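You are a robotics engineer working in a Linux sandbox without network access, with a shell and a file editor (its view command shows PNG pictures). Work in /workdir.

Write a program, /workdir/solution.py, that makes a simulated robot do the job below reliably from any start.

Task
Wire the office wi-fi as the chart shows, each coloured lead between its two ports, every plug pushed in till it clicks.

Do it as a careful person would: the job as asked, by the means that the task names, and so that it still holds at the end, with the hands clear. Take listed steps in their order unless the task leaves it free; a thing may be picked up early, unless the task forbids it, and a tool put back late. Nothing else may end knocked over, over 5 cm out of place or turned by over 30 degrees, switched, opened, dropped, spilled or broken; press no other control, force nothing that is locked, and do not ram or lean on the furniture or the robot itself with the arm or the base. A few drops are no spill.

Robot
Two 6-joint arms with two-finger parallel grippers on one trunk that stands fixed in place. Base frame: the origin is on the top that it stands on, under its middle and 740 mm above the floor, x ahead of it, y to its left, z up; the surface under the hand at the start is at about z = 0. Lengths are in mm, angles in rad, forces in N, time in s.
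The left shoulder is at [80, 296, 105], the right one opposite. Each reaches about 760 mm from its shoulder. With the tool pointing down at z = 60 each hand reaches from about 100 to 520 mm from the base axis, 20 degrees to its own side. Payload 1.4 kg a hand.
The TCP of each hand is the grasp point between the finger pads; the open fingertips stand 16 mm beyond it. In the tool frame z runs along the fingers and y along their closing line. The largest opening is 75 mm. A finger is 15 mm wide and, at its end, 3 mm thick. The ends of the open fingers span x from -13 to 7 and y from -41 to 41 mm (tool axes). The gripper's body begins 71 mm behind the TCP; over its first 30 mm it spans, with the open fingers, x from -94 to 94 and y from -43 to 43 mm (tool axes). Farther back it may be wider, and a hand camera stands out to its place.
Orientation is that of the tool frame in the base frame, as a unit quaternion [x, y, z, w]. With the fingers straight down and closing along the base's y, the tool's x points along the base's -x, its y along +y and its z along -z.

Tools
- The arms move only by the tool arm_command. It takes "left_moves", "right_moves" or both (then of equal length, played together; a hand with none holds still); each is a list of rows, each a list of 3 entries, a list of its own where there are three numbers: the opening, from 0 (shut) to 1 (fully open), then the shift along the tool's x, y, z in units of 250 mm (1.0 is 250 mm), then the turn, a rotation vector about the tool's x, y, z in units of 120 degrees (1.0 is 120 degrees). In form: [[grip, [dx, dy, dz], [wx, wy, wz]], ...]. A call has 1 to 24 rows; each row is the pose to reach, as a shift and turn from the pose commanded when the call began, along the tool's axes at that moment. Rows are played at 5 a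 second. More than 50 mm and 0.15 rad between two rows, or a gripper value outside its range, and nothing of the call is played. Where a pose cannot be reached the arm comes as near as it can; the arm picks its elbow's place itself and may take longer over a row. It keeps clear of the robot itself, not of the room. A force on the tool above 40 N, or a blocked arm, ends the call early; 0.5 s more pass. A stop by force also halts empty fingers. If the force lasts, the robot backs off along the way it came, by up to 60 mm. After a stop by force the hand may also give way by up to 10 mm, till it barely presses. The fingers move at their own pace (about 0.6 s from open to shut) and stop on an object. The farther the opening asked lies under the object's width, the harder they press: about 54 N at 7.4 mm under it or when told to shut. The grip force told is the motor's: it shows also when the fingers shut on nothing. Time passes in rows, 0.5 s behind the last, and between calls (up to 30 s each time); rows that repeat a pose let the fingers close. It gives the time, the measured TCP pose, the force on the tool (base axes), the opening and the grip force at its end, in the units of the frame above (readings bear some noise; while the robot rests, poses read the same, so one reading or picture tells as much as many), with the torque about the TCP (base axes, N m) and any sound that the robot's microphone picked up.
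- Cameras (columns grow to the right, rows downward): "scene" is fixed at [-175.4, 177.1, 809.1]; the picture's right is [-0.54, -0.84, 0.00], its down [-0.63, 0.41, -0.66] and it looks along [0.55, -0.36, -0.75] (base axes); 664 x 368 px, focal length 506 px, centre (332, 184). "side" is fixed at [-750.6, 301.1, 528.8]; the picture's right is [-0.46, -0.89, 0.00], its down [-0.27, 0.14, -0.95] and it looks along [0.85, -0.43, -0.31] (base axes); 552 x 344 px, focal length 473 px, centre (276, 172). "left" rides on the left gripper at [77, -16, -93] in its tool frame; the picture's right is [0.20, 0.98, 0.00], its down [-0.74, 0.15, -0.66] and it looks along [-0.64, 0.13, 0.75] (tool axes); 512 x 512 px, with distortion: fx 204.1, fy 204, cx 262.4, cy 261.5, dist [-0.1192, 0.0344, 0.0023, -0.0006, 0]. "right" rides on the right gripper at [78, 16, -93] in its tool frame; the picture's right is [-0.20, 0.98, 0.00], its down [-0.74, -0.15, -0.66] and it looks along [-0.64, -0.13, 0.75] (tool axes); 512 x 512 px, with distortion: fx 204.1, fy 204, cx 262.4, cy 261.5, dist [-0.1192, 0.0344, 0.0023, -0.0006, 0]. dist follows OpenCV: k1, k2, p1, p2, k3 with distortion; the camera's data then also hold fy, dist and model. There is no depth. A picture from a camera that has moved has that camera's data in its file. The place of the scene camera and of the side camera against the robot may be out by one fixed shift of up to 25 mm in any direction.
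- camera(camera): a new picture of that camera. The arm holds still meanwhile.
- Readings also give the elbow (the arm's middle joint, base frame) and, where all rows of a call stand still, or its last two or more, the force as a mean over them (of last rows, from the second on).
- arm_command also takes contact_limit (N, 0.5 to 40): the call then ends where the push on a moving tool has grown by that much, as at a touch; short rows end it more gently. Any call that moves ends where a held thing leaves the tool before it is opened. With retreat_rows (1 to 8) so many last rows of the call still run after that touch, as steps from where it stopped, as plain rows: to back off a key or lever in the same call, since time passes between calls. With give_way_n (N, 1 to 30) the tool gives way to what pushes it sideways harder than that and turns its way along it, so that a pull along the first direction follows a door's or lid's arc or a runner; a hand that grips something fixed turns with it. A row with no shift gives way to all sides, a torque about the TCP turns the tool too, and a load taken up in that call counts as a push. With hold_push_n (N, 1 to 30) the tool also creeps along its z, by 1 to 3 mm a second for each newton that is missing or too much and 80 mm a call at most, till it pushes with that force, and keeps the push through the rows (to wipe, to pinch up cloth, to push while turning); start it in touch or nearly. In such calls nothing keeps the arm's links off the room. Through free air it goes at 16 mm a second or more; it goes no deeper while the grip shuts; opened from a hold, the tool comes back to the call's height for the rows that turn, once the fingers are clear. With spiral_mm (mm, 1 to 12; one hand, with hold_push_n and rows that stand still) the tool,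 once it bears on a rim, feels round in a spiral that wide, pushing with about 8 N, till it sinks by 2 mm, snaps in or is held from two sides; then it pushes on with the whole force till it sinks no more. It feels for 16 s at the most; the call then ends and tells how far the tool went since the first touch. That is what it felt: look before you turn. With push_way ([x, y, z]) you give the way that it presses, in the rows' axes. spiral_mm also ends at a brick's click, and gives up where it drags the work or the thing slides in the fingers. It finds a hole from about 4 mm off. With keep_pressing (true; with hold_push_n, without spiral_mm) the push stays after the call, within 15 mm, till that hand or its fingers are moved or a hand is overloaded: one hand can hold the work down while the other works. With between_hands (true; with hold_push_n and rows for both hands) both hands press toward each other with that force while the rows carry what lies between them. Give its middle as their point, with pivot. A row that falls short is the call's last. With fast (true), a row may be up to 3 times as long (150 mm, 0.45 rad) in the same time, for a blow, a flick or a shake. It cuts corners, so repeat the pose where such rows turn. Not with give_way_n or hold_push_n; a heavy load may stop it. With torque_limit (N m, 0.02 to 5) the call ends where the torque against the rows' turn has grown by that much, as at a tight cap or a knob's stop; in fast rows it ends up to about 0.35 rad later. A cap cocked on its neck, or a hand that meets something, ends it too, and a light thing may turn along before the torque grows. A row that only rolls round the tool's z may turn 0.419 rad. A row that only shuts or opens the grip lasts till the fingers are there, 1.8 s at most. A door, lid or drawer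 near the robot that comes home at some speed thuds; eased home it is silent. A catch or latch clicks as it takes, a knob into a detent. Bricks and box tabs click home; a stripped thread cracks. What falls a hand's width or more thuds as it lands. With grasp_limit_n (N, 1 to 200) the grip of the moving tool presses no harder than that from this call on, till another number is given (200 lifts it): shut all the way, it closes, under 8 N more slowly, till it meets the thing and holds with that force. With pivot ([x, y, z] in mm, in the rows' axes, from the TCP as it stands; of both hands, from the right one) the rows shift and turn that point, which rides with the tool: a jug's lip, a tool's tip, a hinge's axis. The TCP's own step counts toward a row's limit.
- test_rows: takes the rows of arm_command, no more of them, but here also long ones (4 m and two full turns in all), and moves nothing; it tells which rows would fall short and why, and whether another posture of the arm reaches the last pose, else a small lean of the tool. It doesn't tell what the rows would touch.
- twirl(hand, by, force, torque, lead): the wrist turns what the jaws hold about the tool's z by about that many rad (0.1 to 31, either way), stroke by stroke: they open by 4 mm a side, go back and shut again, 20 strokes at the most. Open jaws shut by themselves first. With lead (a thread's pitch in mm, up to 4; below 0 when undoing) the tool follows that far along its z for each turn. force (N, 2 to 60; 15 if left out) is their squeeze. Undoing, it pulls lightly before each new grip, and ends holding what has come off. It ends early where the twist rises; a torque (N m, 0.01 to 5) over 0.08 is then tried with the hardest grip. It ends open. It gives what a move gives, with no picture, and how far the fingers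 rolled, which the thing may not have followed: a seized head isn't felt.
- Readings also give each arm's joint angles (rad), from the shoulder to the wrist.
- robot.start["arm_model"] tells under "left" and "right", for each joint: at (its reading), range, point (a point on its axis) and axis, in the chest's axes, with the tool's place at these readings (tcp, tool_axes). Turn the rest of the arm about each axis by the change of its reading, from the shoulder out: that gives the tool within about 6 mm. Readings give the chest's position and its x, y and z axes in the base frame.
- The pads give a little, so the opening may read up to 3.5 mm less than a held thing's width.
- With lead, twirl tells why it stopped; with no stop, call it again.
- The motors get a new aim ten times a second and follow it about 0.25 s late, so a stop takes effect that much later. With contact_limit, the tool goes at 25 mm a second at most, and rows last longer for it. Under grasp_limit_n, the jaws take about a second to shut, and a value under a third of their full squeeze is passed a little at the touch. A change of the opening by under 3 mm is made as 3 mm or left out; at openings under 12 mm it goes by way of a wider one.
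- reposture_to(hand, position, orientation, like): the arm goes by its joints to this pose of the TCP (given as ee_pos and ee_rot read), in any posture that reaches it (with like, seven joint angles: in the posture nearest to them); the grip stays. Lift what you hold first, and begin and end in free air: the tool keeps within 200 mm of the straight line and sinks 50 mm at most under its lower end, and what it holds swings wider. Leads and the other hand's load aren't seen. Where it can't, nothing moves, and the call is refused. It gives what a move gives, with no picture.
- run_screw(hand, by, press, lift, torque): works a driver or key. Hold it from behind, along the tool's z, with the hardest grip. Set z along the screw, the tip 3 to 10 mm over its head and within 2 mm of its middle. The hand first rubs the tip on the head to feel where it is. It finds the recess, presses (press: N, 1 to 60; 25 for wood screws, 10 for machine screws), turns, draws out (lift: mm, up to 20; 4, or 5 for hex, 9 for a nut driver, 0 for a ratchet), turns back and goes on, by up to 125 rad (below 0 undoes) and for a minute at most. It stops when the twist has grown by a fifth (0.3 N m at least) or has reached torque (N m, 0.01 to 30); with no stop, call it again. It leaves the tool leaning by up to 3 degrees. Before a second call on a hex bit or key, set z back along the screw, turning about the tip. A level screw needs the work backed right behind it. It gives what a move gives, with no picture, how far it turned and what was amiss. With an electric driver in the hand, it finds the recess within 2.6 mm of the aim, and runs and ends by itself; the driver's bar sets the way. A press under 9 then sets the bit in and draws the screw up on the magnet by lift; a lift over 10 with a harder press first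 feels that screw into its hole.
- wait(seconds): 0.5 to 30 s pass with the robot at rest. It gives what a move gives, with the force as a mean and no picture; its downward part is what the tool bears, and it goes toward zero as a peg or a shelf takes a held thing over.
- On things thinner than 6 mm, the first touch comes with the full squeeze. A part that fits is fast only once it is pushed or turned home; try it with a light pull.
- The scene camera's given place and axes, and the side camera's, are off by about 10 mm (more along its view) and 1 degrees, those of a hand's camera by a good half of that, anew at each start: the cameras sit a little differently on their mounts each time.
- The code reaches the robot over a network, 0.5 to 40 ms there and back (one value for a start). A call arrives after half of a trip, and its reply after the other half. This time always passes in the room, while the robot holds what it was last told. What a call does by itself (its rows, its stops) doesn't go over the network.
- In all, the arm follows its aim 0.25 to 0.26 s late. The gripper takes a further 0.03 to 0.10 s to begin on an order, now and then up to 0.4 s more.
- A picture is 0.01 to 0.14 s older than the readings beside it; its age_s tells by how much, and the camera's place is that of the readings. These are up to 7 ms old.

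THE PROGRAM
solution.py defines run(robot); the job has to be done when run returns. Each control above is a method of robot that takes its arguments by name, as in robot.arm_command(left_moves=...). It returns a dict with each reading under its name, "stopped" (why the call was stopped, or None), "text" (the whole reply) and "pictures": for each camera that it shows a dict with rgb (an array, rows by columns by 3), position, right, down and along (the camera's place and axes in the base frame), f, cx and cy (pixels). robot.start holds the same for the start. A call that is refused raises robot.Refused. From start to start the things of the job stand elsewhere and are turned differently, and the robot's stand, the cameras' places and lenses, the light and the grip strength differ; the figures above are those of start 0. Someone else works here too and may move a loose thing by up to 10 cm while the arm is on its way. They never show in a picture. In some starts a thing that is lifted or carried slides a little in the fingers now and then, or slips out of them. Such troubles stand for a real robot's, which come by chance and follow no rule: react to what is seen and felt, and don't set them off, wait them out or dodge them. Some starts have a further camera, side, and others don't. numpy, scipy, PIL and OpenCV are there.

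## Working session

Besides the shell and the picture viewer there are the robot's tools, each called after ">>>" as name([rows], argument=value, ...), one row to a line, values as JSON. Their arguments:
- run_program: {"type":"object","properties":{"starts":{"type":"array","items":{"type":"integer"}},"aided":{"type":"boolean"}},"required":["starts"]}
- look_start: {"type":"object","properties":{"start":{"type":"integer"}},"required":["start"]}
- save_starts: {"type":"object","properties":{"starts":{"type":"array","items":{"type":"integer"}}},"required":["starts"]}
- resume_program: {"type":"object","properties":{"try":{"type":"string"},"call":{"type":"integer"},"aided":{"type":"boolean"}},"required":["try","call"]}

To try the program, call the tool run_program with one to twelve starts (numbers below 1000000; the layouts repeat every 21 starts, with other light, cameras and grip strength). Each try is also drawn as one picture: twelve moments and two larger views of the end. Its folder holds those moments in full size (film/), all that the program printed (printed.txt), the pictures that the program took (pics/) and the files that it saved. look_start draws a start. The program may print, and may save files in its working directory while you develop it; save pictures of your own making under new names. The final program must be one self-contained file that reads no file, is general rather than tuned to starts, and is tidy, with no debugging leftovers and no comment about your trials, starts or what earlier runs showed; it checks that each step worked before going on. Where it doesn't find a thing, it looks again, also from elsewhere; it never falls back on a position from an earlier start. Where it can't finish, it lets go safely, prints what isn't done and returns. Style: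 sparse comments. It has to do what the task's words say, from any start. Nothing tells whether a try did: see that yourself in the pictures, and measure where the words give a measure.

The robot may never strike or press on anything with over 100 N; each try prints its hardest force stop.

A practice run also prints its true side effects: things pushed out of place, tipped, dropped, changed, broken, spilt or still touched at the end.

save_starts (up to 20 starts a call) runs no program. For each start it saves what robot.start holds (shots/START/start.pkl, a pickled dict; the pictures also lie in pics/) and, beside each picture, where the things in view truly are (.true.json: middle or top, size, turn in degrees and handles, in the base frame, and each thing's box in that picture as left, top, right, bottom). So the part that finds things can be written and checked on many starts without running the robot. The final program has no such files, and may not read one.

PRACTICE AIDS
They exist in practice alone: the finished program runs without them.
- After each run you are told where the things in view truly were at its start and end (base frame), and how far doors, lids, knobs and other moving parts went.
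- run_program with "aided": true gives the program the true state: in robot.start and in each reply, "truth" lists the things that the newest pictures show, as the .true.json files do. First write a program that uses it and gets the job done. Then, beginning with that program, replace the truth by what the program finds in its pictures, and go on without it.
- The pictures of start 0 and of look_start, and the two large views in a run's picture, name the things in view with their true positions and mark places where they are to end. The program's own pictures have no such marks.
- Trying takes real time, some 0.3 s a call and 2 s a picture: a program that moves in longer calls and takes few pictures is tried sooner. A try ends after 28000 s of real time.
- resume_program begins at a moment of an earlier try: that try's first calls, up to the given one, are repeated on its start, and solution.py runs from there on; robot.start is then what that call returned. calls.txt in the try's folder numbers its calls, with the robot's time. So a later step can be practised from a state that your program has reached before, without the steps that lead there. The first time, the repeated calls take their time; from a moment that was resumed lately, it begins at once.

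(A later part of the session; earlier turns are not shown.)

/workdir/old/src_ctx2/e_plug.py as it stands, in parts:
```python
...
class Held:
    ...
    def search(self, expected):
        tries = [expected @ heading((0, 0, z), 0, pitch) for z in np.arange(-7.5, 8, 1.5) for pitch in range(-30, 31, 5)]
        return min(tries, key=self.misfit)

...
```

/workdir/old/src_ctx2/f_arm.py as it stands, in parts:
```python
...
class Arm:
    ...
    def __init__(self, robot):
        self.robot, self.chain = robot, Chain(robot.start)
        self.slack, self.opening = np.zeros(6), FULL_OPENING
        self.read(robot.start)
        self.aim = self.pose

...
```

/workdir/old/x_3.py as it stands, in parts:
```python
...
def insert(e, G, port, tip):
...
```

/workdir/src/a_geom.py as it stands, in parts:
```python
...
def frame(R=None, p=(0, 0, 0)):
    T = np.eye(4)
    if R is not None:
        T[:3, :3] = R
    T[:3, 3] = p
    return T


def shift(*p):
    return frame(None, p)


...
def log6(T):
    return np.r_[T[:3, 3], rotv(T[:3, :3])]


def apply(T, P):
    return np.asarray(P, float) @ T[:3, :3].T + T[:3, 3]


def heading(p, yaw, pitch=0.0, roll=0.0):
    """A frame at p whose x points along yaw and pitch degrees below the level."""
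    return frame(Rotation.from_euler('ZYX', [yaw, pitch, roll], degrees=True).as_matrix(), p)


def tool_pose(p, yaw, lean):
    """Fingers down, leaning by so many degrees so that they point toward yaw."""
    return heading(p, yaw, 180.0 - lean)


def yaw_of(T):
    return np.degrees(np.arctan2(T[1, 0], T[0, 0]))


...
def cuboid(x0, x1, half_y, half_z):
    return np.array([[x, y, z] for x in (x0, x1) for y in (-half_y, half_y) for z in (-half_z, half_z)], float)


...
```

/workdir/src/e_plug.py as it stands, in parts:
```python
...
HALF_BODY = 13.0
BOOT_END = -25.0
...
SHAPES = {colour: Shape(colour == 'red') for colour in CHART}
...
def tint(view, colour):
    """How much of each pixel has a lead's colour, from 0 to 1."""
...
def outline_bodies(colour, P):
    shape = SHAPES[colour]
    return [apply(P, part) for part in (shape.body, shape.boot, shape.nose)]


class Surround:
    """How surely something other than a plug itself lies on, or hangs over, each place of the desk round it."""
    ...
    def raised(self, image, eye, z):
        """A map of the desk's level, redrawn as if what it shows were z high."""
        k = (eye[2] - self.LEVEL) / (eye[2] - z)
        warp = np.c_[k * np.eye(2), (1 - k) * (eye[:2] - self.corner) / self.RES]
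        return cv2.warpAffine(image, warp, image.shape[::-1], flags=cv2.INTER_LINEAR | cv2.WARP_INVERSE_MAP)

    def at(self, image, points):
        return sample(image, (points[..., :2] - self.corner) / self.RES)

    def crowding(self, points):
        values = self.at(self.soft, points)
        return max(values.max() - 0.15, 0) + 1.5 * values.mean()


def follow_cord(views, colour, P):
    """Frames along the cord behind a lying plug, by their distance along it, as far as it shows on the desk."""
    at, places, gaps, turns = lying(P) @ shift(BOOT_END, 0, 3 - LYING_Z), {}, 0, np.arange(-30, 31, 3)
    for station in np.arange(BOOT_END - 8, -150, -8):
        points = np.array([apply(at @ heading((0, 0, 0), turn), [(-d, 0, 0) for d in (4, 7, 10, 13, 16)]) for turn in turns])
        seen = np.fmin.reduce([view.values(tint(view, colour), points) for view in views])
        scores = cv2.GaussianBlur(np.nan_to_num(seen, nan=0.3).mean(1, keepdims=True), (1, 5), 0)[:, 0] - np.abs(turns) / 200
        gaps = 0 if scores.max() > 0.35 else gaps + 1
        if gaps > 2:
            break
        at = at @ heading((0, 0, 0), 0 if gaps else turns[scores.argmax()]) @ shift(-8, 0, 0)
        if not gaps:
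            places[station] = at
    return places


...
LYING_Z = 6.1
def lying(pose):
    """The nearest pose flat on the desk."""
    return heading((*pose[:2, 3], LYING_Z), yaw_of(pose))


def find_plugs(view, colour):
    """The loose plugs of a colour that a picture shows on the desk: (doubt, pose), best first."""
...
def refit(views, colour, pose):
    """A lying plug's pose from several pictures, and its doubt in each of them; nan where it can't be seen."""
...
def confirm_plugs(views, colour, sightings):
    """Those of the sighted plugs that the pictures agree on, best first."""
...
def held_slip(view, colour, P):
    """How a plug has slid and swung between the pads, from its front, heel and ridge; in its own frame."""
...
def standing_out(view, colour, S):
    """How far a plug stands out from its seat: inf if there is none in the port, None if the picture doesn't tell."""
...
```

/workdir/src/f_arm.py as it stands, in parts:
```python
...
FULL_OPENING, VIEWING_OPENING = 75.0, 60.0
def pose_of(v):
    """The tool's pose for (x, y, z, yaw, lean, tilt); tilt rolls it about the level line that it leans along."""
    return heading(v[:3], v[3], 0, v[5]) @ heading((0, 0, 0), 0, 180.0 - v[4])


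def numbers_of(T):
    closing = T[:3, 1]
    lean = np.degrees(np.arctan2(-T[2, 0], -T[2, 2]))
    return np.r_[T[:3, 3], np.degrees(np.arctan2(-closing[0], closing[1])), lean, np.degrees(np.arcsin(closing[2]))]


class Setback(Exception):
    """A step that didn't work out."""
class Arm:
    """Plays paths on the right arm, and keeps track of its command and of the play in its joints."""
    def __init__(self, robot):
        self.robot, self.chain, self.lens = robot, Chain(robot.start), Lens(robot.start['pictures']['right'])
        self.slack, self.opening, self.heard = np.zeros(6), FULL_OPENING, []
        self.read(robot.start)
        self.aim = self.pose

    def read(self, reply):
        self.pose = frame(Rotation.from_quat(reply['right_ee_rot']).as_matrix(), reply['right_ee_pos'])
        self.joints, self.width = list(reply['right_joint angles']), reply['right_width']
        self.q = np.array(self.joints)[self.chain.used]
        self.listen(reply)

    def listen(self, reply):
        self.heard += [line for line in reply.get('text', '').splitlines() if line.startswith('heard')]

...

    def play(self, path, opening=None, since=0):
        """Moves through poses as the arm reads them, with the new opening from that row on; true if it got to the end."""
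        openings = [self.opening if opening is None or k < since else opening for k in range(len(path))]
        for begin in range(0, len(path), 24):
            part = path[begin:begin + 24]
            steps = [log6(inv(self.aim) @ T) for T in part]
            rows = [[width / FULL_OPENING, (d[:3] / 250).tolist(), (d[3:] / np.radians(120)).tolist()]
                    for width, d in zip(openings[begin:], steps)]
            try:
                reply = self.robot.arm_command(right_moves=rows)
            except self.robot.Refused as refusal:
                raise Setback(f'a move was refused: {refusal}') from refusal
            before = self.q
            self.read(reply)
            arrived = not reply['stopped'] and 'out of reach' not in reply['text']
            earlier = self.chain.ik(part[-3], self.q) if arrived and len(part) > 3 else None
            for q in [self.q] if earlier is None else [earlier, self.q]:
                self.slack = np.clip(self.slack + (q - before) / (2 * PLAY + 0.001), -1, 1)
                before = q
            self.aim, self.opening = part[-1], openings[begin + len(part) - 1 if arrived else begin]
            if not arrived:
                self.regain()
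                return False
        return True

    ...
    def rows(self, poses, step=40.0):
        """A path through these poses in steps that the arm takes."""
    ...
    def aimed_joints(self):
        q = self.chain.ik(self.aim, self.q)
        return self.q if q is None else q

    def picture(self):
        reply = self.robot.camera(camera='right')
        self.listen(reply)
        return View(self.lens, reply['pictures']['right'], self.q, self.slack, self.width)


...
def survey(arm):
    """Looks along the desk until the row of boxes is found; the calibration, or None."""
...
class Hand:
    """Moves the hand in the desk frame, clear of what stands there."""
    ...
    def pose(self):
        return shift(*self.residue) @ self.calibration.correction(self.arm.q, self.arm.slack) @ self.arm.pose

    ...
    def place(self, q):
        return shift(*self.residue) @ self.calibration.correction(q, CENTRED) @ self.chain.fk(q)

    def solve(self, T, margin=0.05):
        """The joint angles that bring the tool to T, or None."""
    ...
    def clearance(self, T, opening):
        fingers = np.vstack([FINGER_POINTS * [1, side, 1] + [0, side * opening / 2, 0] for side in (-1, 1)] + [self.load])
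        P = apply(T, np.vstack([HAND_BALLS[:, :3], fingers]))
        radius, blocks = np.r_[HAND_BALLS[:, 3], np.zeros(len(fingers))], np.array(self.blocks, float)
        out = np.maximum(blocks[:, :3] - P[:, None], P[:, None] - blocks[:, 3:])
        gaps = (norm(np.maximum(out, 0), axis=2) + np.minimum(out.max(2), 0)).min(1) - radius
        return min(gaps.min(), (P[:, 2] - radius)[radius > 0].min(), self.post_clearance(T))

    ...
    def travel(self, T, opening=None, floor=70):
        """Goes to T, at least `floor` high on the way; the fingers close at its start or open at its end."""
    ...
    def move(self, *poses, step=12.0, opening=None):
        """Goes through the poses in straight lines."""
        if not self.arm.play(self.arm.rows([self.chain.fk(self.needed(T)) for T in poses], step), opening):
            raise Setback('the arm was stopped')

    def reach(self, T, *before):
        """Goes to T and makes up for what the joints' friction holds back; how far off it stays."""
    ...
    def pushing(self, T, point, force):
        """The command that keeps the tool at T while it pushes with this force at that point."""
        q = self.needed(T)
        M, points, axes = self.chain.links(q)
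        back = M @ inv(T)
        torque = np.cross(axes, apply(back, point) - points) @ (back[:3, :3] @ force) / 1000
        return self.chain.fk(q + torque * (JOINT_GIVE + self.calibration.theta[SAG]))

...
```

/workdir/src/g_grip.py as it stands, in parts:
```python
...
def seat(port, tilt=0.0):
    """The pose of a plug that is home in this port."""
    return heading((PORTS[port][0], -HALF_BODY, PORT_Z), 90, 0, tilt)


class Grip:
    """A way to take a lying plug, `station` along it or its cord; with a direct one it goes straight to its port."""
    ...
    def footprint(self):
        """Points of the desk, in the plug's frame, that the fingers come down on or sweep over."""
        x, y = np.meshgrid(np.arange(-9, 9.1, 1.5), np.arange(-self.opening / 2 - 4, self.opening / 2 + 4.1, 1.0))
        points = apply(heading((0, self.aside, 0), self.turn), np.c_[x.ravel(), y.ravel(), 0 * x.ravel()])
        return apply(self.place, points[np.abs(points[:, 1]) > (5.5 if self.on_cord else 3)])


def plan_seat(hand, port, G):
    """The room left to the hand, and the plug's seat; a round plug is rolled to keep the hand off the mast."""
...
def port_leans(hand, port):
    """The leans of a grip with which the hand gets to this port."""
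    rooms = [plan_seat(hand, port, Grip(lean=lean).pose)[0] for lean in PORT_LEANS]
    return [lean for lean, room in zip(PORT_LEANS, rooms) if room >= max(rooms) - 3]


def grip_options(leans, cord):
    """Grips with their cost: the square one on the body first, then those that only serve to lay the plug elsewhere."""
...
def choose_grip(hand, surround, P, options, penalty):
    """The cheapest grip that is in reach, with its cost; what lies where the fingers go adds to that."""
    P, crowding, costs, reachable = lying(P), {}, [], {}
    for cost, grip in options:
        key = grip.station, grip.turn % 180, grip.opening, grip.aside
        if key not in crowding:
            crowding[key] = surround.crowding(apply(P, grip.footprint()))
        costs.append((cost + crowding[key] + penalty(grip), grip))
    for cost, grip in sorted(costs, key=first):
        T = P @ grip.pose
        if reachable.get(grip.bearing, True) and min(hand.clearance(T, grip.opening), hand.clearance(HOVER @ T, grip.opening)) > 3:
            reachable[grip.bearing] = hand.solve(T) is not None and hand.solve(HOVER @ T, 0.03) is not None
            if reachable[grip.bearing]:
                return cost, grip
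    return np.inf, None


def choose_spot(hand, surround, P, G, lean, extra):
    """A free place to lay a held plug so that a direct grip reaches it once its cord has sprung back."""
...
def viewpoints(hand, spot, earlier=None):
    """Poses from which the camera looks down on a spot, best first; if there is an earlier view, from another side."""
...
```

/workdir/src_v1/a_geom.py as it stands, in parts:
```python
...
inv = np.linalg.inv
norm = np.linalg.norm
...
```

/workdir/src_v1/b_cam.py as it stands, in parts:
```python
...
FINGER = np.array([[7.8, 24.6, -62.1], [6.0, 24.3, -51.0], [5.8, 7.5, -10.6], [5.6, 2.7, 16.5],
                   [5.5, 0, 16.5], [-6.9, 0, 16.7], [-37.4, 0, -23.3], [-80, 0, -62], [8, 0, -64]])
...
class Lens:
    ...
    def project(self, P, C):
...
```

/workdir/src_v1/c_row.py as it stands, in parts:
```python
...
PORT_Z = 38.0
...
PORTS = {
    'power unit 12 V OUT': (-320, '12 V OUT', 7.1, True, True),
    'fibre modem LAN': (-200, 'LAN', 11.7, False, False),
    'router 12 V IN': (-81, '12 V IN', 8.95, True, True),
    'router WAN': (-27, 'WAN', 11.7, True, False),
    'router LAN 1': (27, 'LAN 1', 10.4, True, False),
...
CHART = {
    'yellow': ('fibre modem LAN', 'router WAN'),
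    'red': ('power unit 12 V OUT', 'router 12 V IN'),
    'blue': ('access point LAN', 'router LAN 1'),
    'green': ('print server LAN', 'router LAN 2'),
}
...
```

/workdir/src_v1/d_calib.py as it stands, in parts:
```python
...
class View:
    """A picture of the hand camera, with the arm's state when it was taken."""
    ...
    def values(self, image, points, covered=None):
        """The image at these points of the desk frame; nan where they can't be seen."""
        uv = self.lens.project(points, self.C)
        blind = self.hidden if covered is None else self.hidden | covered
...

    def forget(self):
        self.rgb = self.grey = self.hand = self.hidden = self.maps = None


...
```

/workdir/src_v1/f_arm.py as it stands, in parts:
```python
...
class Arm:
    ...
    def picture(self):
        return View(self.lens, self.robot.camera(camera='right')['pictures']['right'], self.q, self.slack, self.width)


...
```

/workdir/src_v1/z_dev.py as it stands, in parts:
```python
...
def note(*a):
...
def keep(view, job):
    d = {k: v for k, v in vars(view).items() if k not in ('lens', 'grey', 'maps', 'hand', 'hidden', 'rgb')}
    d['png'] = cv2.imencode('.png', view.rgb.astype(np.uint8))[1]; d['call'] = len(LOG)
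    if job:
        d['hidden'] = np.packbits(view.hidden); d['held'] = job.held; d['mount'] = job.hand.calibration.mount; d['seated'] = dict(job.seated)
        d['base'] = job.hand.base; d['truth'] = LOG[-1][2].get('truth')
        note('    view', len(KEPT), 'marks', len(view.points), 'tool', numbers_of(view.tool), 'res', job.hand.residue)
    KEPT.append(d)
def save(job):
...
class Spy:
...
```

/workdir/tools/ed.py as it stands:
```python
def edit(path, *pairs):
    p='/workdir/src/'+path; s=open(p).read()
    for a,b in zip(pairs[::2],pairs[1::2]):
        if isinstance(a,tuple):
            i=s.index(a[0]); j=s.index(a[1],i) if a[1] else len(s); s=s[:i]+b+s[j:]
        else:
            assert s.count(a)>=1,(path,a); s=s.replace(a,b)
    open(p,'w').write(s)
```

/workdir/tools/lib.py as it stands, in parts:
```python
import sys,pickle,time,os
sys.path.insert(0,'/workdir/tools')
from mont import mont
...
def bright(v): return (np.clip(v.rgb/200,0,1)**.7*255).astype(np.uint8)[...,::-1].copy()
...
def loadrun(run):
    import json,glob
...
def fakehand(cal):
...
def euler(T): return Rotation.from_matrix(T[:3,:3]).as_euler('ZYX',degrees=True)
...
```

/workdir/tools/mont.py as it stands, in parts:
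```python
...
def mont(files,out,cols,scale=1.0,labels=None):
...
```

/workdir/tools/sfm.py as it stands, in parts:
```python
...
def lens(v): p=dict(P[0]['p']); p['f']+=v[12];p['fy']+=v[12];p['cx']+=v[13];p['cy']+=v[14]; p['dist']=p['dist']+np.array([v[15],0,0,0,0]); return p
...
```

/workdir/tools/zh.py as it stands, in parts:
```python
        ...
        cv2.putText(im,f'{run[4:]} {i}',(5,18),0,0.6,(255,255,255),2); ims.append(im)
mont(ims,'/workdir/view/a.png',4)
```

```bash
cd /workdir/tools; cat > /tmp/e2.py <<'EOF'
import sys; sys.path.insert(0,'/workdir/tools')
from ed import edit
edit('f_arm.py',
 "self.slack, self.opening, self.heard = np.zeros(6), FULL_OPENING, []",
 "self.slack, self.opening = np.zeros(6), FULL_OPENING\n        self.clicked = self.popped = False",
 ("        self.listen(reply)\n\n    def listen", "    def play("),
'''        sounds = str(reply.get('heard', ''))
        self.clicked |= 'snap' in sounds or 'click' in sounds
        self.popped |= 'pop' in sounds

''',
 "        reply = self.robot.camera(camera='right')\n        self.listen(reply)\n        return View(self.lens, reply['pictures']['right'], self.q, self.slack, self.width)",
 "        return View(self.lens, self.robot.camera(camera='right')['pictures']['right'], self.q, self.slack, self.width)")
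edit('z_dev.py', "d['held'] = job.held;", "d['held'] = job.held and (job.held.colour, job.held.G);")
EOF
python /tmp/e2.py
cat > ../src/h_job.py <<'EOF'


# ---------------------------------------------------------------- plugging in

# Where the tip feels for the socket in turn: sideways and upward from where it is thought to be.
SEARCH = [(0, 0), (0, 0), (0, 2), (0, -2), (1.8, 0), (-1.8, 0), (0, 4), (0, -4), (3.2, 0), (-3.2, 0)]
# The pushes that follow one another till the plug clicks: force, and its swing sideways and nose down in degrees.
PUSHES = [(24, (0, 0)), (26, (0, 3.5)), (26, (0, -3.5)), (27, (3, 0)), (27, (-3, 0)), (28, (0, 7)), (28, (0, -7))]


def circles(n, r0, r1):
    a = np.arange(n) * np.pi / 3
    return np.linspace(r0, r1, n)[:, None] * np.c_[np.cos(a), np.sin(a)]


class Insertion:
    """Brings a held plug home in a port. Depths count from the box's face to the plug's tip."""

    def __init__(self, hand, colour, S, G):
        self.hand, self.arm, self.S, self.G, self.tip = hand, hand.arm, S, G, SHAPES[colour].tip
        self.mouth, self.home, self.trim = apply(S, (HALF_BODY, 0, 0)), self.tip - HALF_BODY, np.zeros(3)
        self.arm.clicked = False

    def tool(self, depth, offset=(0, 0), swing=(0, 0)):
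        tip = heading(self.mouth + [offset[0], depth, offset[1]], swing[0], 0, -swing[1])
        return tip @ frame(self.S[:3, :3]) @ shift(-self.tip, 0, 0) @ self.G

    def command(self, depth, force, offset=(0, 0), swing=(0, 0)):
        point = self.mouth + [0, depth, 0]
        return shift(*self.trim) @ self.hand.pushing(self.tool(depth, offset, swing), point, np.array([0, force, 0.0]))

    @property
    def depth(self):
        return apply(self.hand.pose @ inv(self.G), (self.tip, 0, 0))[1]

    def play(self, commands, step):
        self.arm.play(self.arm.rows(commands, step))
        note('      tip', apply(self.hand.pose @ inv(self.G), (self.tip, 0, 0)) - self.mouth, 'ang', Rotation.from_matrix((inv(self.S) @ self.hand.pose @ inv(self.G))[:3, :3]).as_euler('ZYX', degrees=True), 'trim', self.trim)  #D
        if self.arm.width < 8:
            raise Setback('the plug slipped out')

    def stand_off(self):
        """Stops just before the socket; shrinking circles centre the joints in their friction, and the sag is trimmed out."""
        for _ in range(2):
            self.play([self.command(-6, 0, c) for c in circles(13, 3, 0)], 10)
            sag = self.arm.aim[:3, 3] - self.arm.pose[:3, 3]
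            if norm(sag) > 6:
                return
            change, self.trim = norm(sag - self.trim), sag
            if change < 2.5:
                return

    def feel(self, offset):
        """Circles on the face with a light push, then pushes on; true if the tip went in."""
        path = [self.command(0, 1.5, offset + c) for c in circles(15, 2.8, 0.5)]
        path += [self.command(depth, force, offset) for depth, force in ((2, 2.5), (4, 4), (6, 7), (7, 10), (7, 10), (7, 5), (7, 0.5), (7, 0.3))]
        self.play(path, 45)
        return self.depth > 2.4

    def press(self):
        """Firm pushes till the plug clicks; they end early if its tip turns out not to be in the socket."""
        for k, (force, swing) in enumerate(PUSHES):
            if self.arm.clicked or self.depth < (2.4 if k < 2 else 4):
                break
            forces = np.r_[np.linspace(2, force, 6), force, np.linspace(force, 0.5, 6)[1:], 0.3]
            self.play([self.command(self.home - 2, f, swing=swing) for f in forces], 48)
            note('  pressed', force, swing)  #D
        return self.arm.clicked

    def back_out(self):
        """Draws the plug out; false if it holds."""
        for force in (2, 6, 11):
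            depth = self.depth
            pull = [self.command(depth - 2, -force, swing=c) for c in circles(7, 2, 0)] if depth > 2 else []
            self.play(pull + [self.command(min(depth, 2) - 10, 0)] * 2, 30)
            if self.depth < 0:
                return True
        return False


# ---------------------------------------------------------------- the job

SWEEP = [np.array([x, y]) for x in (-260, -120, 20, 160, 300) for y in (-70, -210)]
# The lead, and how many of its plugs are left loose: a cord to the router comes late, as it hangs over the others' plugs.
ORDER = [('yellow', 1), ('red', 1), ('yellow', 0), ('red', 0), ('green', 1), ('blue', 1), ('blue', 0), ('green', 0)]
ROUNDS, TRIES = 3, 5


class Pick:
    """A loose plug at P, with its grip and its port; G is the tool's pose in the plug's frame once it is held."""

    def __init__(self, colour, port, P, grip, surround):
        self.colour, self.port, self.P, self.grip, self.surround, self.G = colour, port, P, grip, surround, None


class Job:
    def __init__(self, arm, calibration):
        self.arm, self.hand = arm, Hand(arm, calibration)
        self.fixed_blocks = list(self.hand.blocks)
        self.seated, self.fresh, self.held = {}, list(calibration.views), None
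        self.seats = {port: seat(port) for port in PORTS}
        self.spots = {colour: [] for colour in CHART}
        self.failures = {colour: [] for colour in CHART}
        self.random = np.random.default_rng(0)
        for colour in CHART:
            for _, P in sorted((found for view in self.fresh for found in find_plugs(view, colour)), key=first):
                if all(norm(P[:2, 3] - spot) > 15 for spot in self.spots[colour]):
                    self.spots[colour].append(P[:2, 3])
        note('spots', self.spots)  #D
        self.things_moved()

    def things_moved(self):
        for view in self.fresh:
            view.forget()
        self.fresh = []

    def set_seated(self, port, colour):
        self.seated.pop(port, None)
        if colour is not None:
            self.seated[port] = colour
        xs = [PORTS[name][0] for name in self.seated]
        self.hand.blocks = self.fixed_blocks + [(x - 9, -42, 0, x + 9, 0, PORT_Z + 8) for x in xs]

    def open_ports(self, colour):
        return [port for port in CHART[colour] if port not in self.seated]

    def hold(self, pick, G=None):
        self.held, self.hand.load = pick, np.zeros((0, 3))
        if pick is not None:
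            pick.G = G
            ends = np.linspace(BOOT_END, SHAPES[pick.colour].tip, 6)
            self.hand.load = apply(inv(G), np.vstack([cuboid(a, b, 6, 5) for a, b in ends.reshape(-1, 2)]))

    def look(self):
        plugs = [(colour, self.seats[port]) for port, colour in self.seated.items()]
        if self.held:
            plugs.append((self.held.colour, self.hand.pose @ inv(self.held.G)))
        view = self.hand.look([body for colour, P in plugs for body in outline_bodies(colour, P)])
        keep(view, self)  #D
        self.fresh.append(view)
        if len(self.fresh) > 4:
            self.fresh.pop(0).forget()
        return view

    def look_at(self, spot, earlier=None):
        for T in islice(viewpoints(self.hand, spot, earlier), 0, 24, 8):
            try:
                self.hand.travel(T, VIEWING_OPENING)
                return self.look()
            except Setback as setback:  #D
                note('  viewpoint:', setback)  #D
            except Setback:
                continue
        return None

    def locate(self, colour):
        """The lead's loose plugs, and the pictures from close above that show them."""
        def meeting(spots):
            return np.mean([spot for spot in spots[:2] if norm(spot - spots[0]) < 90], 0)

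        known, middle = self.spots[colour], np.array([np.mean([PORTS[port][0] for port in CHART[colour]]), -100])
        queue = [meeting(known)] + [spot for spot in known[1:] if norm(spot - known[0]) >= 90] if known else []
        for spot in queue + sorted(SWEEP, key=lambda spot: norm(spot - middle)):
            views = [self.look_at(spot)]
            sightings = [P for _, P in find_plugs(views[0], colour)] if views[0] else []
            note('  found', colour, 'near', spot, [np.r_[P[:3, 3], yaw_of(P)] for P in sightings])  #D
            if not sightings:
                continue
            there = meeting([P[:2, 3] for P in sightings])
            for _ in range(1 if norm(there - spot) < 45 else 2):
                view = self.look_at(there, views[-1])
                if view:
                    views.append(view)
                    sightings = [P for _, P in find_plugs(view, colour)] + sightings
            plugs = confirm_plugs(views[-2:], colour, sightings)
            if plugs:
                self.spots[colour] = [P[:2, 3] for P in plugs] + [s for s in known if norm(s - there) > 120][:1]
                return plugs, views[-2:]
        raise Setback('no loose plug found')

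    def choose(self, colour):
        """Which plug to take, and how. The far port comes first; plugs that lie side by side keep their sides."""
        (plugs, views), ports = self.locate(colour), self.open_ports(colour)
        if len(plugs) > len(ports):
            self.arm.popped = True
        if len(plugs) == len(ports) == 2:
            leftward = plugs[0][:2, 1] + plugs[1][:2, 1]
            plugs.sort(key=lambda P: (P[:2, 3] @ leftward) * np.sign(PORTS[ports[0]][0]))
        leans, failures, picks = port_leans(self.hand, ports[0]), self.failures[colour], []
        for k, P in enumerate(plugs):
            tried = [pick.grip for pick in failures if norm(pick.P[:2, 3] - P[:2, 3]) < 15]

            def penalty(grip, tried=tried):
                alike = sum((abs(other.station - grip.station) < 10) + (other.bearing == grip.bearing) for other in tried)
                return 0.25 * alike + 0.03 * min(len(failures), 4) * self.random.random()

            cord = {station: lying(shift(0, 0, 0) @ inv(lying(P)) @ place) for station, place in follow_cord(views, colour, P).items()}
            cord = {station: shift(0, 0, 0.4 - 2 * LYING_Z) @ place for station, place in cord.items() if station % 16 == 15}
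            surround = Surround(views, colour, P)
            cost, grip = choose_grip(self.hand, surround, P, grip_options(leans, cord), penalty)
            note('  option', P[:3, 3], round(yaw_of(P)), ports[0], round(float(cost), 2), 'cord', len(cord), grip and (grip.direct, grip.bearing, round(grip.opening), grip.aside))  #D
            picks.append((cost + 0.2 * k, Pick(colour, ports[0], P, grip, surround)))
        pick = min(picks, key=first)[1]
        if pick.grip is None:
            raise Setback('the plug lies out of reach')
        return pick

    def aim_grip(self, pick):
        """Looks again from over the plug; the tool's pose for the grip."""
        grip, view = pick.grip, self.look()
        if grip.on_cord:
            pick.P = lying(pick.P)
            strip = apply(pick.P @ grip.place, [[(x, y, 2) for x in range(-6, 7, 3)] for y in range(-6, 7)])
            shows = np.nan_to_num(view.values(tint(view, pick.colour), strip), nan=0.5).mean(1)
            if shows.max() < 0.4:
                raise Setback('the cord is not where it was seen')
            return pick.P @ grip.pose
        seen, doubts = refit(self.fresh[-3:], pick.colour, pick.P)
        yaw, pitch, _ = Rotation.from_matrix(seen[:3, :3]).as_euler('ZYX', degrees=True)
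        note('  refit', seen[:3, 3], Rotation.from_matrix(seen[:3, :3]).as_euler('ZYX', degrees=True), 'doubt', doubts)  #D
        if doubts[-1] > 0.36 or norm(seen[:2, 3] - pick.P[:2, 3]) > 9:
            raise Setback('the plug is not where it was seen')
        flat = abs(pitch) < 4 and seen[2, 3] < LYING_Z + 1.5
        pick.P = lying(seen) if flat else heading(seen[:3, 3], yaw, np.clip(pitch, -12, 12))
        T = pick.P @ grip.pose
        return shift(0, 0, max(TIP_HEIGHT - 0.5 - apply(T, FINGER[4:6])[:, 2].min(), 0)) @ T

    def take(self, pick):
        """Shuts the fingers on the plug; true if it sits in them as a port needs it."""
        hand, grip = self.hand, pick.grip
        hand.travel(HOVER @ lying(pick.P) @ grip.pose, grip.opening, 55)
        T = self.aim_grip(pick)
        if not hand.fits(T, grip.opening, 0, 0.0):
            raise Setback('no room for the hand at the plug')
        if hand.reach(T, shift(0, 0, 18) @ T) > 7:
            raise Setback('the fingers met something on their way down')
        hand.grip(0)
        G = numbers_of(inv(pick.P @ grip.place) @ hand.pose)
        note('  gripped', G, 'asked', numbers_of(inv(grip.place) @ grip.pose), 'width', self.arm.width)  #D
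        G[[1, 3, 5]] = 0, 180 * round(grip.turn / 180), 0
        if self.arm.width < 1.0:
            raise Setback('the fingers shut on nothing')
        spare = self.arm.width + 1.2 - (3.3 if grip.on_cord else 2 * SHAPES[pick.colour].half_width)
        if spare > 1.5 and (grip.on_cord or pick.surround.crowding(apply(lying(pick.P), grip.footprint())) > 0.3):
            raise Setback('something else is between the fingers')
        self.hold(pick, grip.place @ pose_of(G))
        self.look()  #D
        return grip.direct and abs(spare) < 0.9

    def draw_clear(self, pick):
        """Draws the plug back along its cord till nothing is over it."""
        hand, width = self.hand, self.arm.width
        for back in (0, 15, 30, 50, 75):
            T = shift(*(-back * (lying(pick.P) @ pick.grip.place)[:3, 0] + [0, 0, 4])) @ hand.pose
            if all(hand.clearance(shift(0, 0, up) @ T, width) > 0 for up in (0, 12, 24, 36, 48)) and hand.solve(T) is not None:
                if back:
                    hand.move(T)
                break
        if pick.grip.on_cord:
            hand.load = np.zeros((0, 3))

    def lay_down(self, pick, least):
        """Lays the held plug on a free place, at least so far from where it was taken."""
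        hand, ports, origin = self.hand, CHART[pick.colour], pick.P[:2, 3]
        goal = np.array([PORTS[pick.port][0], -110])
        anchors = [np.array([PORTS[port][0], -50]) for port in ports if port in self.seated]
        span = abs(PORTS[ports[0]][0] - PORTS[ports[1]][0]) + 70

        def extra(spots):
            costs = norm(spots - goal, axis=1) / 700 + 0.1 * min(len(self.failures[pick.colour]), 4) * self.random.random(len(spots))
            for anchor in anchors:
                costs[norm(spots - anchor, axis=1) > max(span, norm(origin - anchor))] = np.inf
            return np.where(norm(spots - origin, axis=1) < least, np.inf, costs)

        Q = choose_spot(hand, pick.surround, pick.P, pick.G, port_leans(hand, pick.port)[0], extra)
        if Q is None:
            raise Setback('no free place for the plug')
        hand.travel(shift(0, 0, 15) @ Q @ pick.G, floor=45)
        hand.reach(shift(0, 0, 0.5) @ Q @ pick.G)
        self.spots[pick.colour].insert(0, Q[:2, 3])
        self.let_go(HOVER @ Q @ pick.G)

    def let_go(self, away):
        self.hand.grip(self.arm.width + 11 if self.arm.opening == 0 else self.arm.opening)
        self.hold(None)
        self.things_moved()
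        self.hand.move(away)

    def check_hold(self, insertion):
        """Takes in how the plug has slid in the fingers; false if the hand then has no room at the port."""
        pick, view = self.held, self.look()
        G = inv(held_slip(view, pick.colour, view.tool @ inv(pick.G))) @ pick.G
        T = insertion.S @ G
        self.hand.load = np.zeros((0, 3))
        fits = self.hand.fits(T, self.arm.width, -1.5, 0.0)
        self.hold(pick, G)
        if fits:
            moved, insertion.G = norm(log6(inv(G) @ insertion.G) * [1, 1, 1, 30, 30, 30]), G
            if moved > 2.5:
                insertion.stand_off()
        return fits

    def plug_in(self, pick):
        S = plan_seat(self.hand, pick.port, pick.G)[1]
        if S is None:
            raise Setback('the port is out of reach')
        insertion = Insertion(self.hand, pick.colour, S, pick.G)
        self.hand.travel(insertion.tool(-22))
        self.seats[pick.port], entries = S, 0
        for k, offset in enumerate(SEARCH):
            insertion.stand_off()
            if k in (0, 2, 6) and not self.check_hold(insertion):
                break
            if insertion.feel(np.array(offset)):
                note('  captured', pick.colour, pick.port, 'try', k)  #D
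                entries += 1
                if insertion.press() or insertion.depth >= 4 or entries == 3:
                    break
        self.finish(insertion, pick)

    def finish(self, insertion, pick):
        """Leaves a plug that has clicked, or that holds against a pull; else it is drawn out."""
        if not self.arm.clicked and insertion.back_out():
            raise Setback('the plug did not go home')
        note('  SEATED', pick.colour, pick.port, self.arm.clicked)  #D
        self.look()  #D
        self.set_seated(pick.port, pick.colour)
        self.let_go(insertion.S @ shift(-8, 0, 30) @ insertion.G)

    def push_home(self, colour, port, out):
        """Takes a plug that sticks halfway in its port, and presses it in."""
        hand, S = self.hand, self.seats[port]
        grip = Grip(lean=port_leans(hand, port)[0])
        T = S @ shift(-out, 0, 0) @ grip.pose
        hand.travel(S @ shift(-8 - out, 0, 30) @ grip.pose, grip.opening)
        hand.reach(T)
        hand.grip(0)
        self.hold(Pick(colour, port, heading((S[0, 3], -90, LYING_Z), 90), grip, None), grip.pose)
        insertion = Insertion(hand, colour, S, grip.pose)
        insertion.press()
        self.finish(insertion, self.held)

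    def inspect(self, ports):
        """Looks whether the plugs in these ports are home, and sees to those that aren't."""
        self.arm.popped, view = False, None
        for port in sorted(ports, key=lambda name: PORTS[name][0]):
            colour, spot, out = next(c for c in CHART if port in CHART[c]), np.array([PORTS[port][0], -10]), None
            for _ in range(3):
                if view and view.rgb is not None and norm(view.C[:2, 3] - spot) < 125:
                    view.hidden = view.hand
                    out = standing_out(view, colour, self.seats[port])
                    if out is not None:
                        break
                view = self.look_at(spot + [20, 0], view)
            note('  INSPECT', port, out, port in self.seated)  #D
            if out is not None and (out > 2 or port not in self.seated):
                self.set_seated(port, None)
                if np.isfinite(out):
                    self.attempt(self.push_home, colour, port, out)

    def recover(self):
        """Puts down what the fingers hold, and lifts the hand."""
        hand, pick = self.hand, self.held
        if pick and self.arm.width > 1.0 and hand.pose[2, 3] > 30:
            if pick.surround:
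                try:
                    return self.lay_down(pick, 0)
                except Setback:
                    pass
            hand.travel(shift(0, 0, 1) @ lying(pick.P) @ pick.G, floor=45)
            self.spots[pick.colour].insert(0, pick.P[:2, 3])
        elif pick:
            self.spots[pick.colour].insert(0, (hand.pose @ inv(pick.G))[:2, 3])
        return self.let_go(hand.place(hand.raised(self.arm.aimed_joints(), 60)))

    def attempt(self, action, *arguments):
        """Runs an action; after a setback the hand ends empty and false is returned."""
        try:
            action(*arguments)
            return True
        except Setback as setback:
            print(f'Setback: {setback}.')
            note('SETBACK', setback)  #D
        try:
            self.recover()
        except Setback as setback:
            print(f'Setback in putting down: {setback}.')
            note('SETBACK in recovery', setback)  #D
            self.hand.grip(max(self.arm.opening, self.arm.width + 8))
            self.hold(None)
        return False

    def handle(self, pick):
        square = self.take(pick)
        self.spots[pick.colour] = [spot for spot in self.spots[pick.colour] if norm(spot - pick.P[:2, 3]) > 12]
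        self.draw_clear(pick)
        if square:
            self.plug_in(pick)
        else:
            self.lay_down(pick, 30)

    def step(self, colour):
        """Plugs in one plug of the lead, or lays one ready for that."""
        pick = self.choose(colour)
        if not self.attempt(self.handle, pick):
            self.failures[colour].append(pick)
        pick.surround = None

    def work(self):
        for _ in range(ROUNDS):
            for colour, left in ORDER:
                for _ in range(TRIES):
                    if len(self.open_ports(colour)) <= left:
                        break
                    note('STEP', colour)  #D
                    found = self.attempt(self.step, colour)
                    if self.arm.popped:
                        self.inspect(list(self.seated))
                    if not found:
                        self.inspect(self.open_ports(colour))
                        break
            self.inspect(PORTS)
            if len(self.seated) == len(PORTS) and not self.arm.popped:
                break

    def park(self):
        self.hand.travel(tool_pose((20, -140, 150), 70, 15), FULL_OPENING)


def run(robot):
    robot = Spy(robot)  #D
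    arm = Arm(robot)
    calibration = survey(arm)
    if calibration is None:
        print('Not done: the router was not found; no lead is plugged in.')
        return
    [keep(view, None) for view in calibration.views]  #D
    job = Job(arm, calibration)
    guarded(job)  #D
    #F job.work()
    #F job.attempt(job.park)
    missing = [port for port in PORTS if port not in job.seated]
    print('Not done: no plug is home in ' + ', '.join(missing) + '.' if missing else 'All four leads are plugged in.')
EOF
cat >> ../src/z_dev.py <<'EOF'
def guarded(job):
    try:
        job.work()
        job.attempt(job.park)
    except Exception:
        import traceback
        note('CRASH', traceback.format_exc())
        raise
    finally:
        save(job)
EOF
python - <<'EOF'
import sys; sys.path.insert(0,'/workdir/tools')
from ed import edit
edit('h_job.py',
 ("            cord = {station: lying(shift", "            surround = Surround("), "            cord = follow_cord(views, colour, P)\n")
edit('e_plug.py',
 '"""Frames along the cord behind a lying plug, by their distance along it, as far as it shows on the desk."""',
 '"""Places to pinch the cord behind a lying plug, in its frame and by their station, as far as it shows on the desk."""',
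 "    for station in np.arange(BOOT_END - 8, -150, -8):", "    for k, station in enumerate(np.arange(BOOT_END - 8, -150, -8)):",
 "        if not gaps:\n            places[station] = at\n", "        if not gaps and k % 2:\n            places[station] = inv(lying(P)) @ at @ shift(0, 0, -2.6)\n")
EOF
./build.sh z_dev.py
```

```text
built 1828
```

```bash
cd /workdir/tools; cat > sur.py <<'EOF'
from lib import *
# sur.py run:colour:i,j ... -> surround map, cord and chosen footprint
ims=[]
for a in sys.argv[1:]:
    run,c,ids=a.split(':'); LOG,cal,V=loadrun(run); hand=fakehand(cal); vs=[V[int(i)] for i in ids.split(',')]
    hand.blocks+=[(PORTS[n][0]-9,-42,0,PORTS[n][0]+9,0,46) for n in vs[0].seated]
    t=time.time(); plugs=confirm_plugs(vs,c,[P for v in vs for _,P in find_plugs(v,c)]); t1=time.time()
    for P in plugs[:int(os.environ.get('N',1))]:
        s=Surround(vs,c,P); cord=follow_cord(vs,c,P); t2=time.time()
        cost,g=choose_grip(hand,s,P,grip_options([33,38,29],cord),lambda g:0)
        print(a,P[:3,3],euler(P),round(float(cost),2),g and (g.direct,g.bearing,round(g.opening),g.aside,round(float(s.crowding(apply(lying(P),g.footprint()))),2)),len(cord),np.round([t1-t,t2-t1,time.time()-t2],1))
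        k=1.6; x,y=np.meshgrid(P[0,3]+np.arange(-120,120,1/k),P[1,3]+np.arange(90,-90,-1/k)); pts=np.dstack([x,y,3+0*x])
        px=lambda p:(int((p[0]-x[0,0])*k),int((y[0,0]-p[1])*k))
        A=cv2.remap(bright(vs[0]),*np.moveaxis(vs[0].lens.project(pts,vs[0].C).astype(np.float32),-1,0),cv2.INTER_LINEAR)
        m=s.at(np.nan_to_num(s.map,nan=-1),pts); B=np.dstack([np.uint8(np.clip(m,0,1)*255)]*3); B[m<-0.3]=(90,0,0)
        for place in cord.values(): cv2.circle(B,px((lying(P)@place)[:3,3]),2,(0,0,255),-1)
        if g:
            for p in apply(lying(P),g.footprint())[::3]: B[px(p)[::-1]]=(0,255,0) if 0<=px(p)[0]<B.shape[1] and 0<=px(p)[1]<B.shape[0] else 0
        cv2.putText(A,a[4:],(3,14),0,0.45,(255,255,255),1); ims+=[A,B]
mont(ims,'/workdir/view/a.png',4)
EOF
grep -hE "STEP|view [0-9]+ marks" ../runs/011_start4/notes.txt | awk '/STEP/{printf "\n%s:", $3} /view/{printf " %s",$3}' | tr '\n' ';'; echo;  grep -hE "STEP|view [0-9]+ marks" ../runs/011_start0/notes.txt | awk '/STEP/{printf "\n%s:", $3} /view/{printf " %s",$3}' | tr '\n' ';'
```

```text
;yellow: 5 6 7 8 9;red: 10 11 12 13 14 15 16;red: 17 18;red: 19 20 21 22 23 24 25;red: 26;yellow: 27 28 29 30 31 32;yellow: 33 34 35 36 37 38 39;yellow: 40 41 42 43 44;red: 45 46 47 48 49;red: 50 51 52 53 54 55;green: 56 57 58;green: 59 60 61 62 63;green: 64 65 66 67 68;blue: 69 70 71 72 73 74 75;blue: 76 77 78 79 80;blue: 81 82 83 84 85;green: 86 87 88 89 90 91 92
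;yellow: 5 6 7 8 9;red: 10 11 12 13 14;yellow: 15 16 17;yellow: 18 19 20;yellow: 21 22 23;yellow: 24 25 26;red: 27 28 29 30 31;green: 32 33 34 35 36;blue: 37 38;blue: 39 40;blue: 41 42 43;blue: 44 45 46 47 48;green: 49 50;green: 51 52;green: 53 54;green: 55 56
```

```bash
cd /workdir/tools; python sur.py 011_start4:yellow:5,6 011_start4:red:19,20 011_start4:yellow:27,28 011_start4:blue:69,70 011_start0:blue:37,38 011_start0:green:49,50 011_start0:yellow:15,16 011_start4:green:86,87
```

```text
011_start4:yellow:5,6 [-74.52 -67.91   7.4 ] [34.03  2.26 -0.05] 0.0 (True, (-2, 33, 0, 0), 28, 0, 0.0) 4 [0.8 0.1 0. ]
011_start4:red:19,20 [-216.87  -69.95   10.51] [70.92 20.86 -4.06] 1.06 (True, (-2, 33, 0, 0), 28, 0, 1.06) 1 [0.7 0.1 0. ]
011_start4:yellow:27,28 [-138.37   -9.82    4.52] [-16.15   3.27  -0.3 ] 0.87 (False, (0, -15, 0, 20), 18, 0, 0.0) 0 [0.5 0.1 0.4]
011_start4:blue:69,70 [ 66.67 -62.12   6.43] [-169.69   -3.15   -1.25] 0.4 (False, (0, 0, 180, 0), 28, 0, 0.0) 7 [1.1 0.1 0.1]
011_start0:blue:37,38 [102.5  -63.81   6.01] [-145.09    1.17    1.59] 0.43 (False, (0, 20, 180, 0), 28, 0, 0.0) 7 [0.9 0.1 0.2]
011_start0:green:49,50 [  35.54 -129.28    6.07] [157.08  -0.8   -3.78] 0.55 (False, (19, 0, 180, 0), 28, 0, 0.0) 5 [0.5 0.1 0. ]
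011_start0:yellow:15,16 [-148.62  -47.66    6.85] [21.34  5.36  0.28] 0.55 (False, (19, 0, 180, 0), 28, 0, 0.0) 0 [1.2 0.1 0. ]
011_start4:green:86,87 [  77.58 -135.77    6.11] [156.17  -0.5   -4.36] 0.48 (True, (-2, 29, -8, 0), 26, -2, 0.26) 7 [0.8 0.1 0. ]
```

View /workdir/view/a.png

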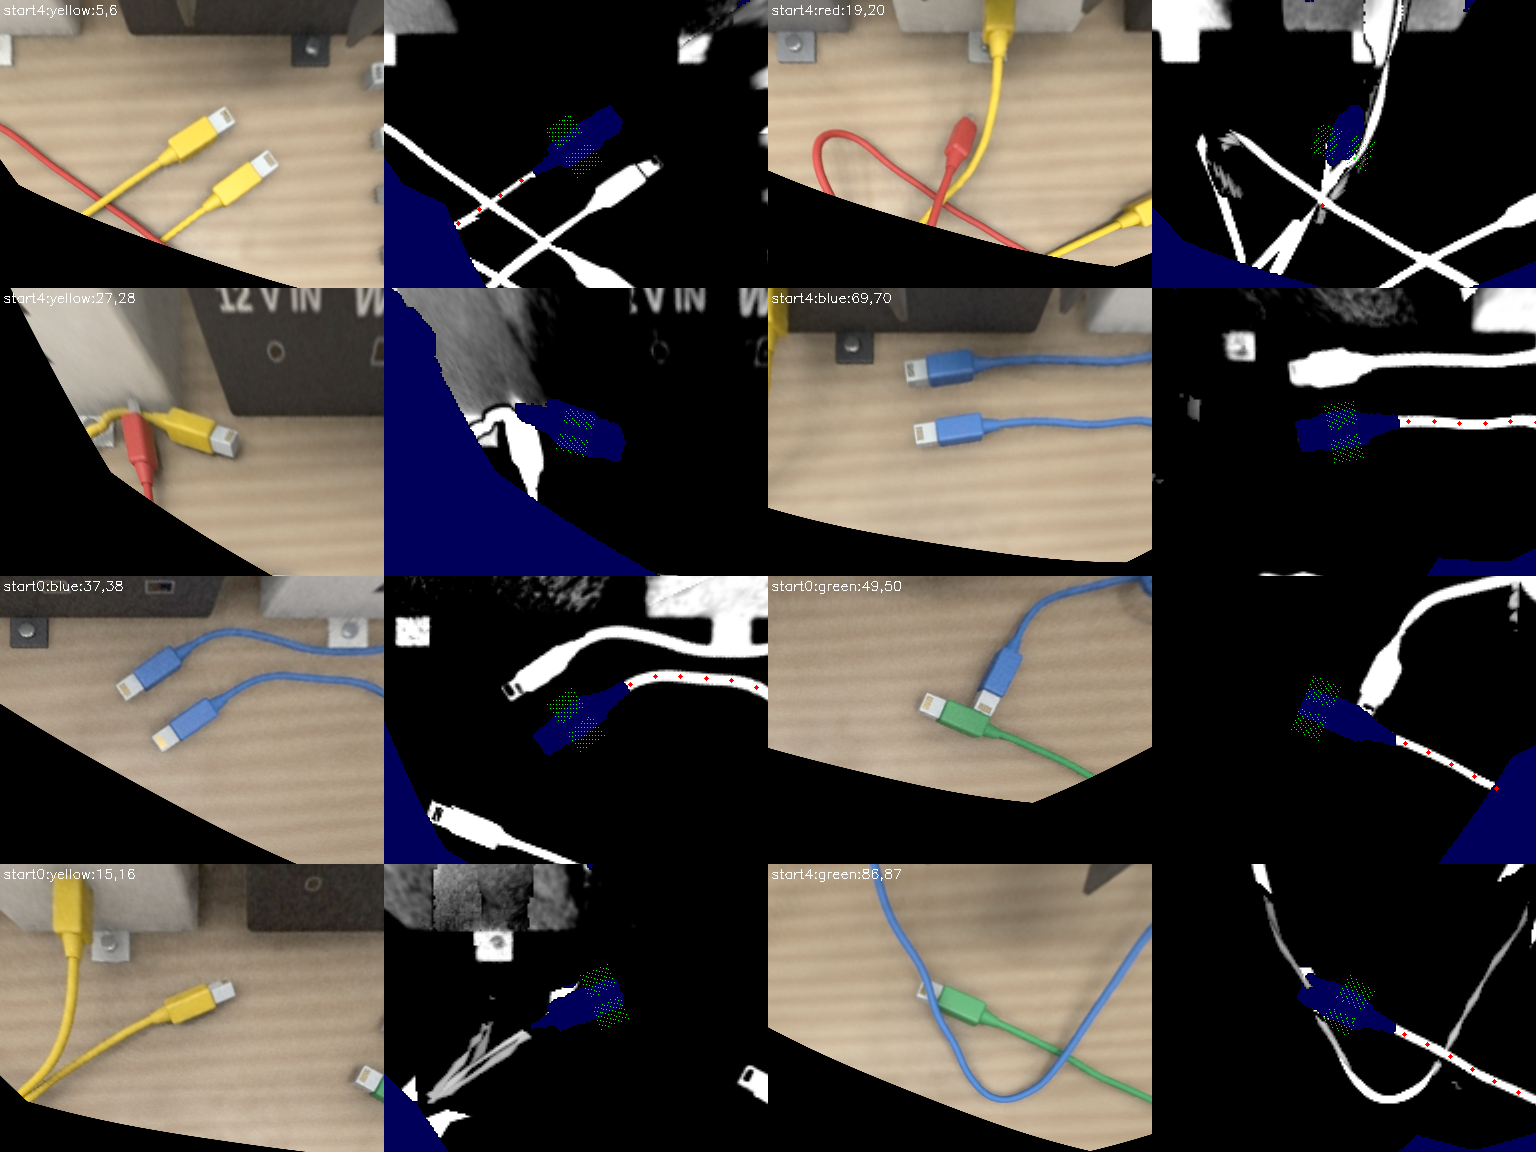

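```bash
cd /workdir/tools; python - <<'EOF'
from ed import edit
edit('e_plug.py', "return max(values.max() - 0.15, 0) + 1.5 * values.mean()", "return 1.3 * max(values.max() - 0.15, 0) + 2 * values.mean()")
edit('g_grip.py', "    P, crowding, costs, reachable = lying(P), {}, [], {}\n", "    P, steep, crowding, costs, reachable = lying(P), abs(P[2, 0]) > 0.2, {}, [], {}\n",
 "costs.append((cost + crowding[key] + penalty(grip), grip))", "costs.append((cost + crowding[key] + 0.7 * (steep and grip.direct) + penalty(grip), grip))")
EOF
./build.sh z_dev.py; cat > ev.sh <<'EOF'
#!/bin/bash
# key events of a run
grep -E "STEP|SETBACK|captured|SEATED|  spot |  gripped|stopped|cpu|out of reach|INSPECT|CRASH|pop" /workdir/runs/$1/notes.txt | sed -E 's/ +/ /g' | cut -c1-${2:-150}
EOF
cat > sm.py <<'EOF'
import sys,re,glob,os
# one-line story per run
for run in sorted(glob.glob('/workdir/runs/'+sys.argv[1]), key=lambda r:(r.split('/')[-1][:3], int(r.split('start')[-1]))):
    if not os.path.exists(run+'/notes.txt'): continue
    out=[]; t=0; view=0
    for l in open(run+'/notes.txt'):
        m=re.match(r'\[(\d+)\]\s+(.*)',l)
        if not m: continue
        s=m[2]
        if x:=re.search(r' t ([\d.]+) w',s): t=float(x[1])
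        if x:=re.match(r'view (\d+)',s): view=int(x[1])+1
        if s.startswith('STEP'): out.append(f'| {s[5:6].upper()}{view}')
        elif s.startswith('option'): pass
        elif s.startswith('gripped'):
            w=float(s.split()[-1]); out.append(f'w{w:.0f}' if not (12.3<w<13.6 or 10.4<w<11.6) else '')
        elif s.startswith('spot '): out.append('lay')
        elif s.startswith('captured'): k=s.split()[-1]; out.append('' if k=='0' else f't{k}')
        elif s.startswith('pressed'): out.append('' if '24' in s else 'p')
        elif s.startswith('SEATED'): out.append('OK' if s.endswith('True') else 'held?')
        elif s.startswith('SETBACK'): out.append('!'+s[8:].replace('the ','')[:28]+'!')
        elif s.startswith('INSPECT'):
            o,b=s.split()[-2:]
            if not (b=='True' and o in ('-1','0','1')): out.append(f'[{s[8:]}]')
        elif s.startswith('CRASH'): out.append('CRASH')
        if 'heard' in s and 'pop' in s: out.append('POP')
        if 'heard' in s and 'thud' in s: out.append('THUD')
        if 'stopped' in s and 'force' in s: out.append('FORCE')
    print(run.split('/')[-1], f'{t:.0f}s', re.sub(' +',' ',' '.join(out)))
EOF
```

```text
built 1828
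```

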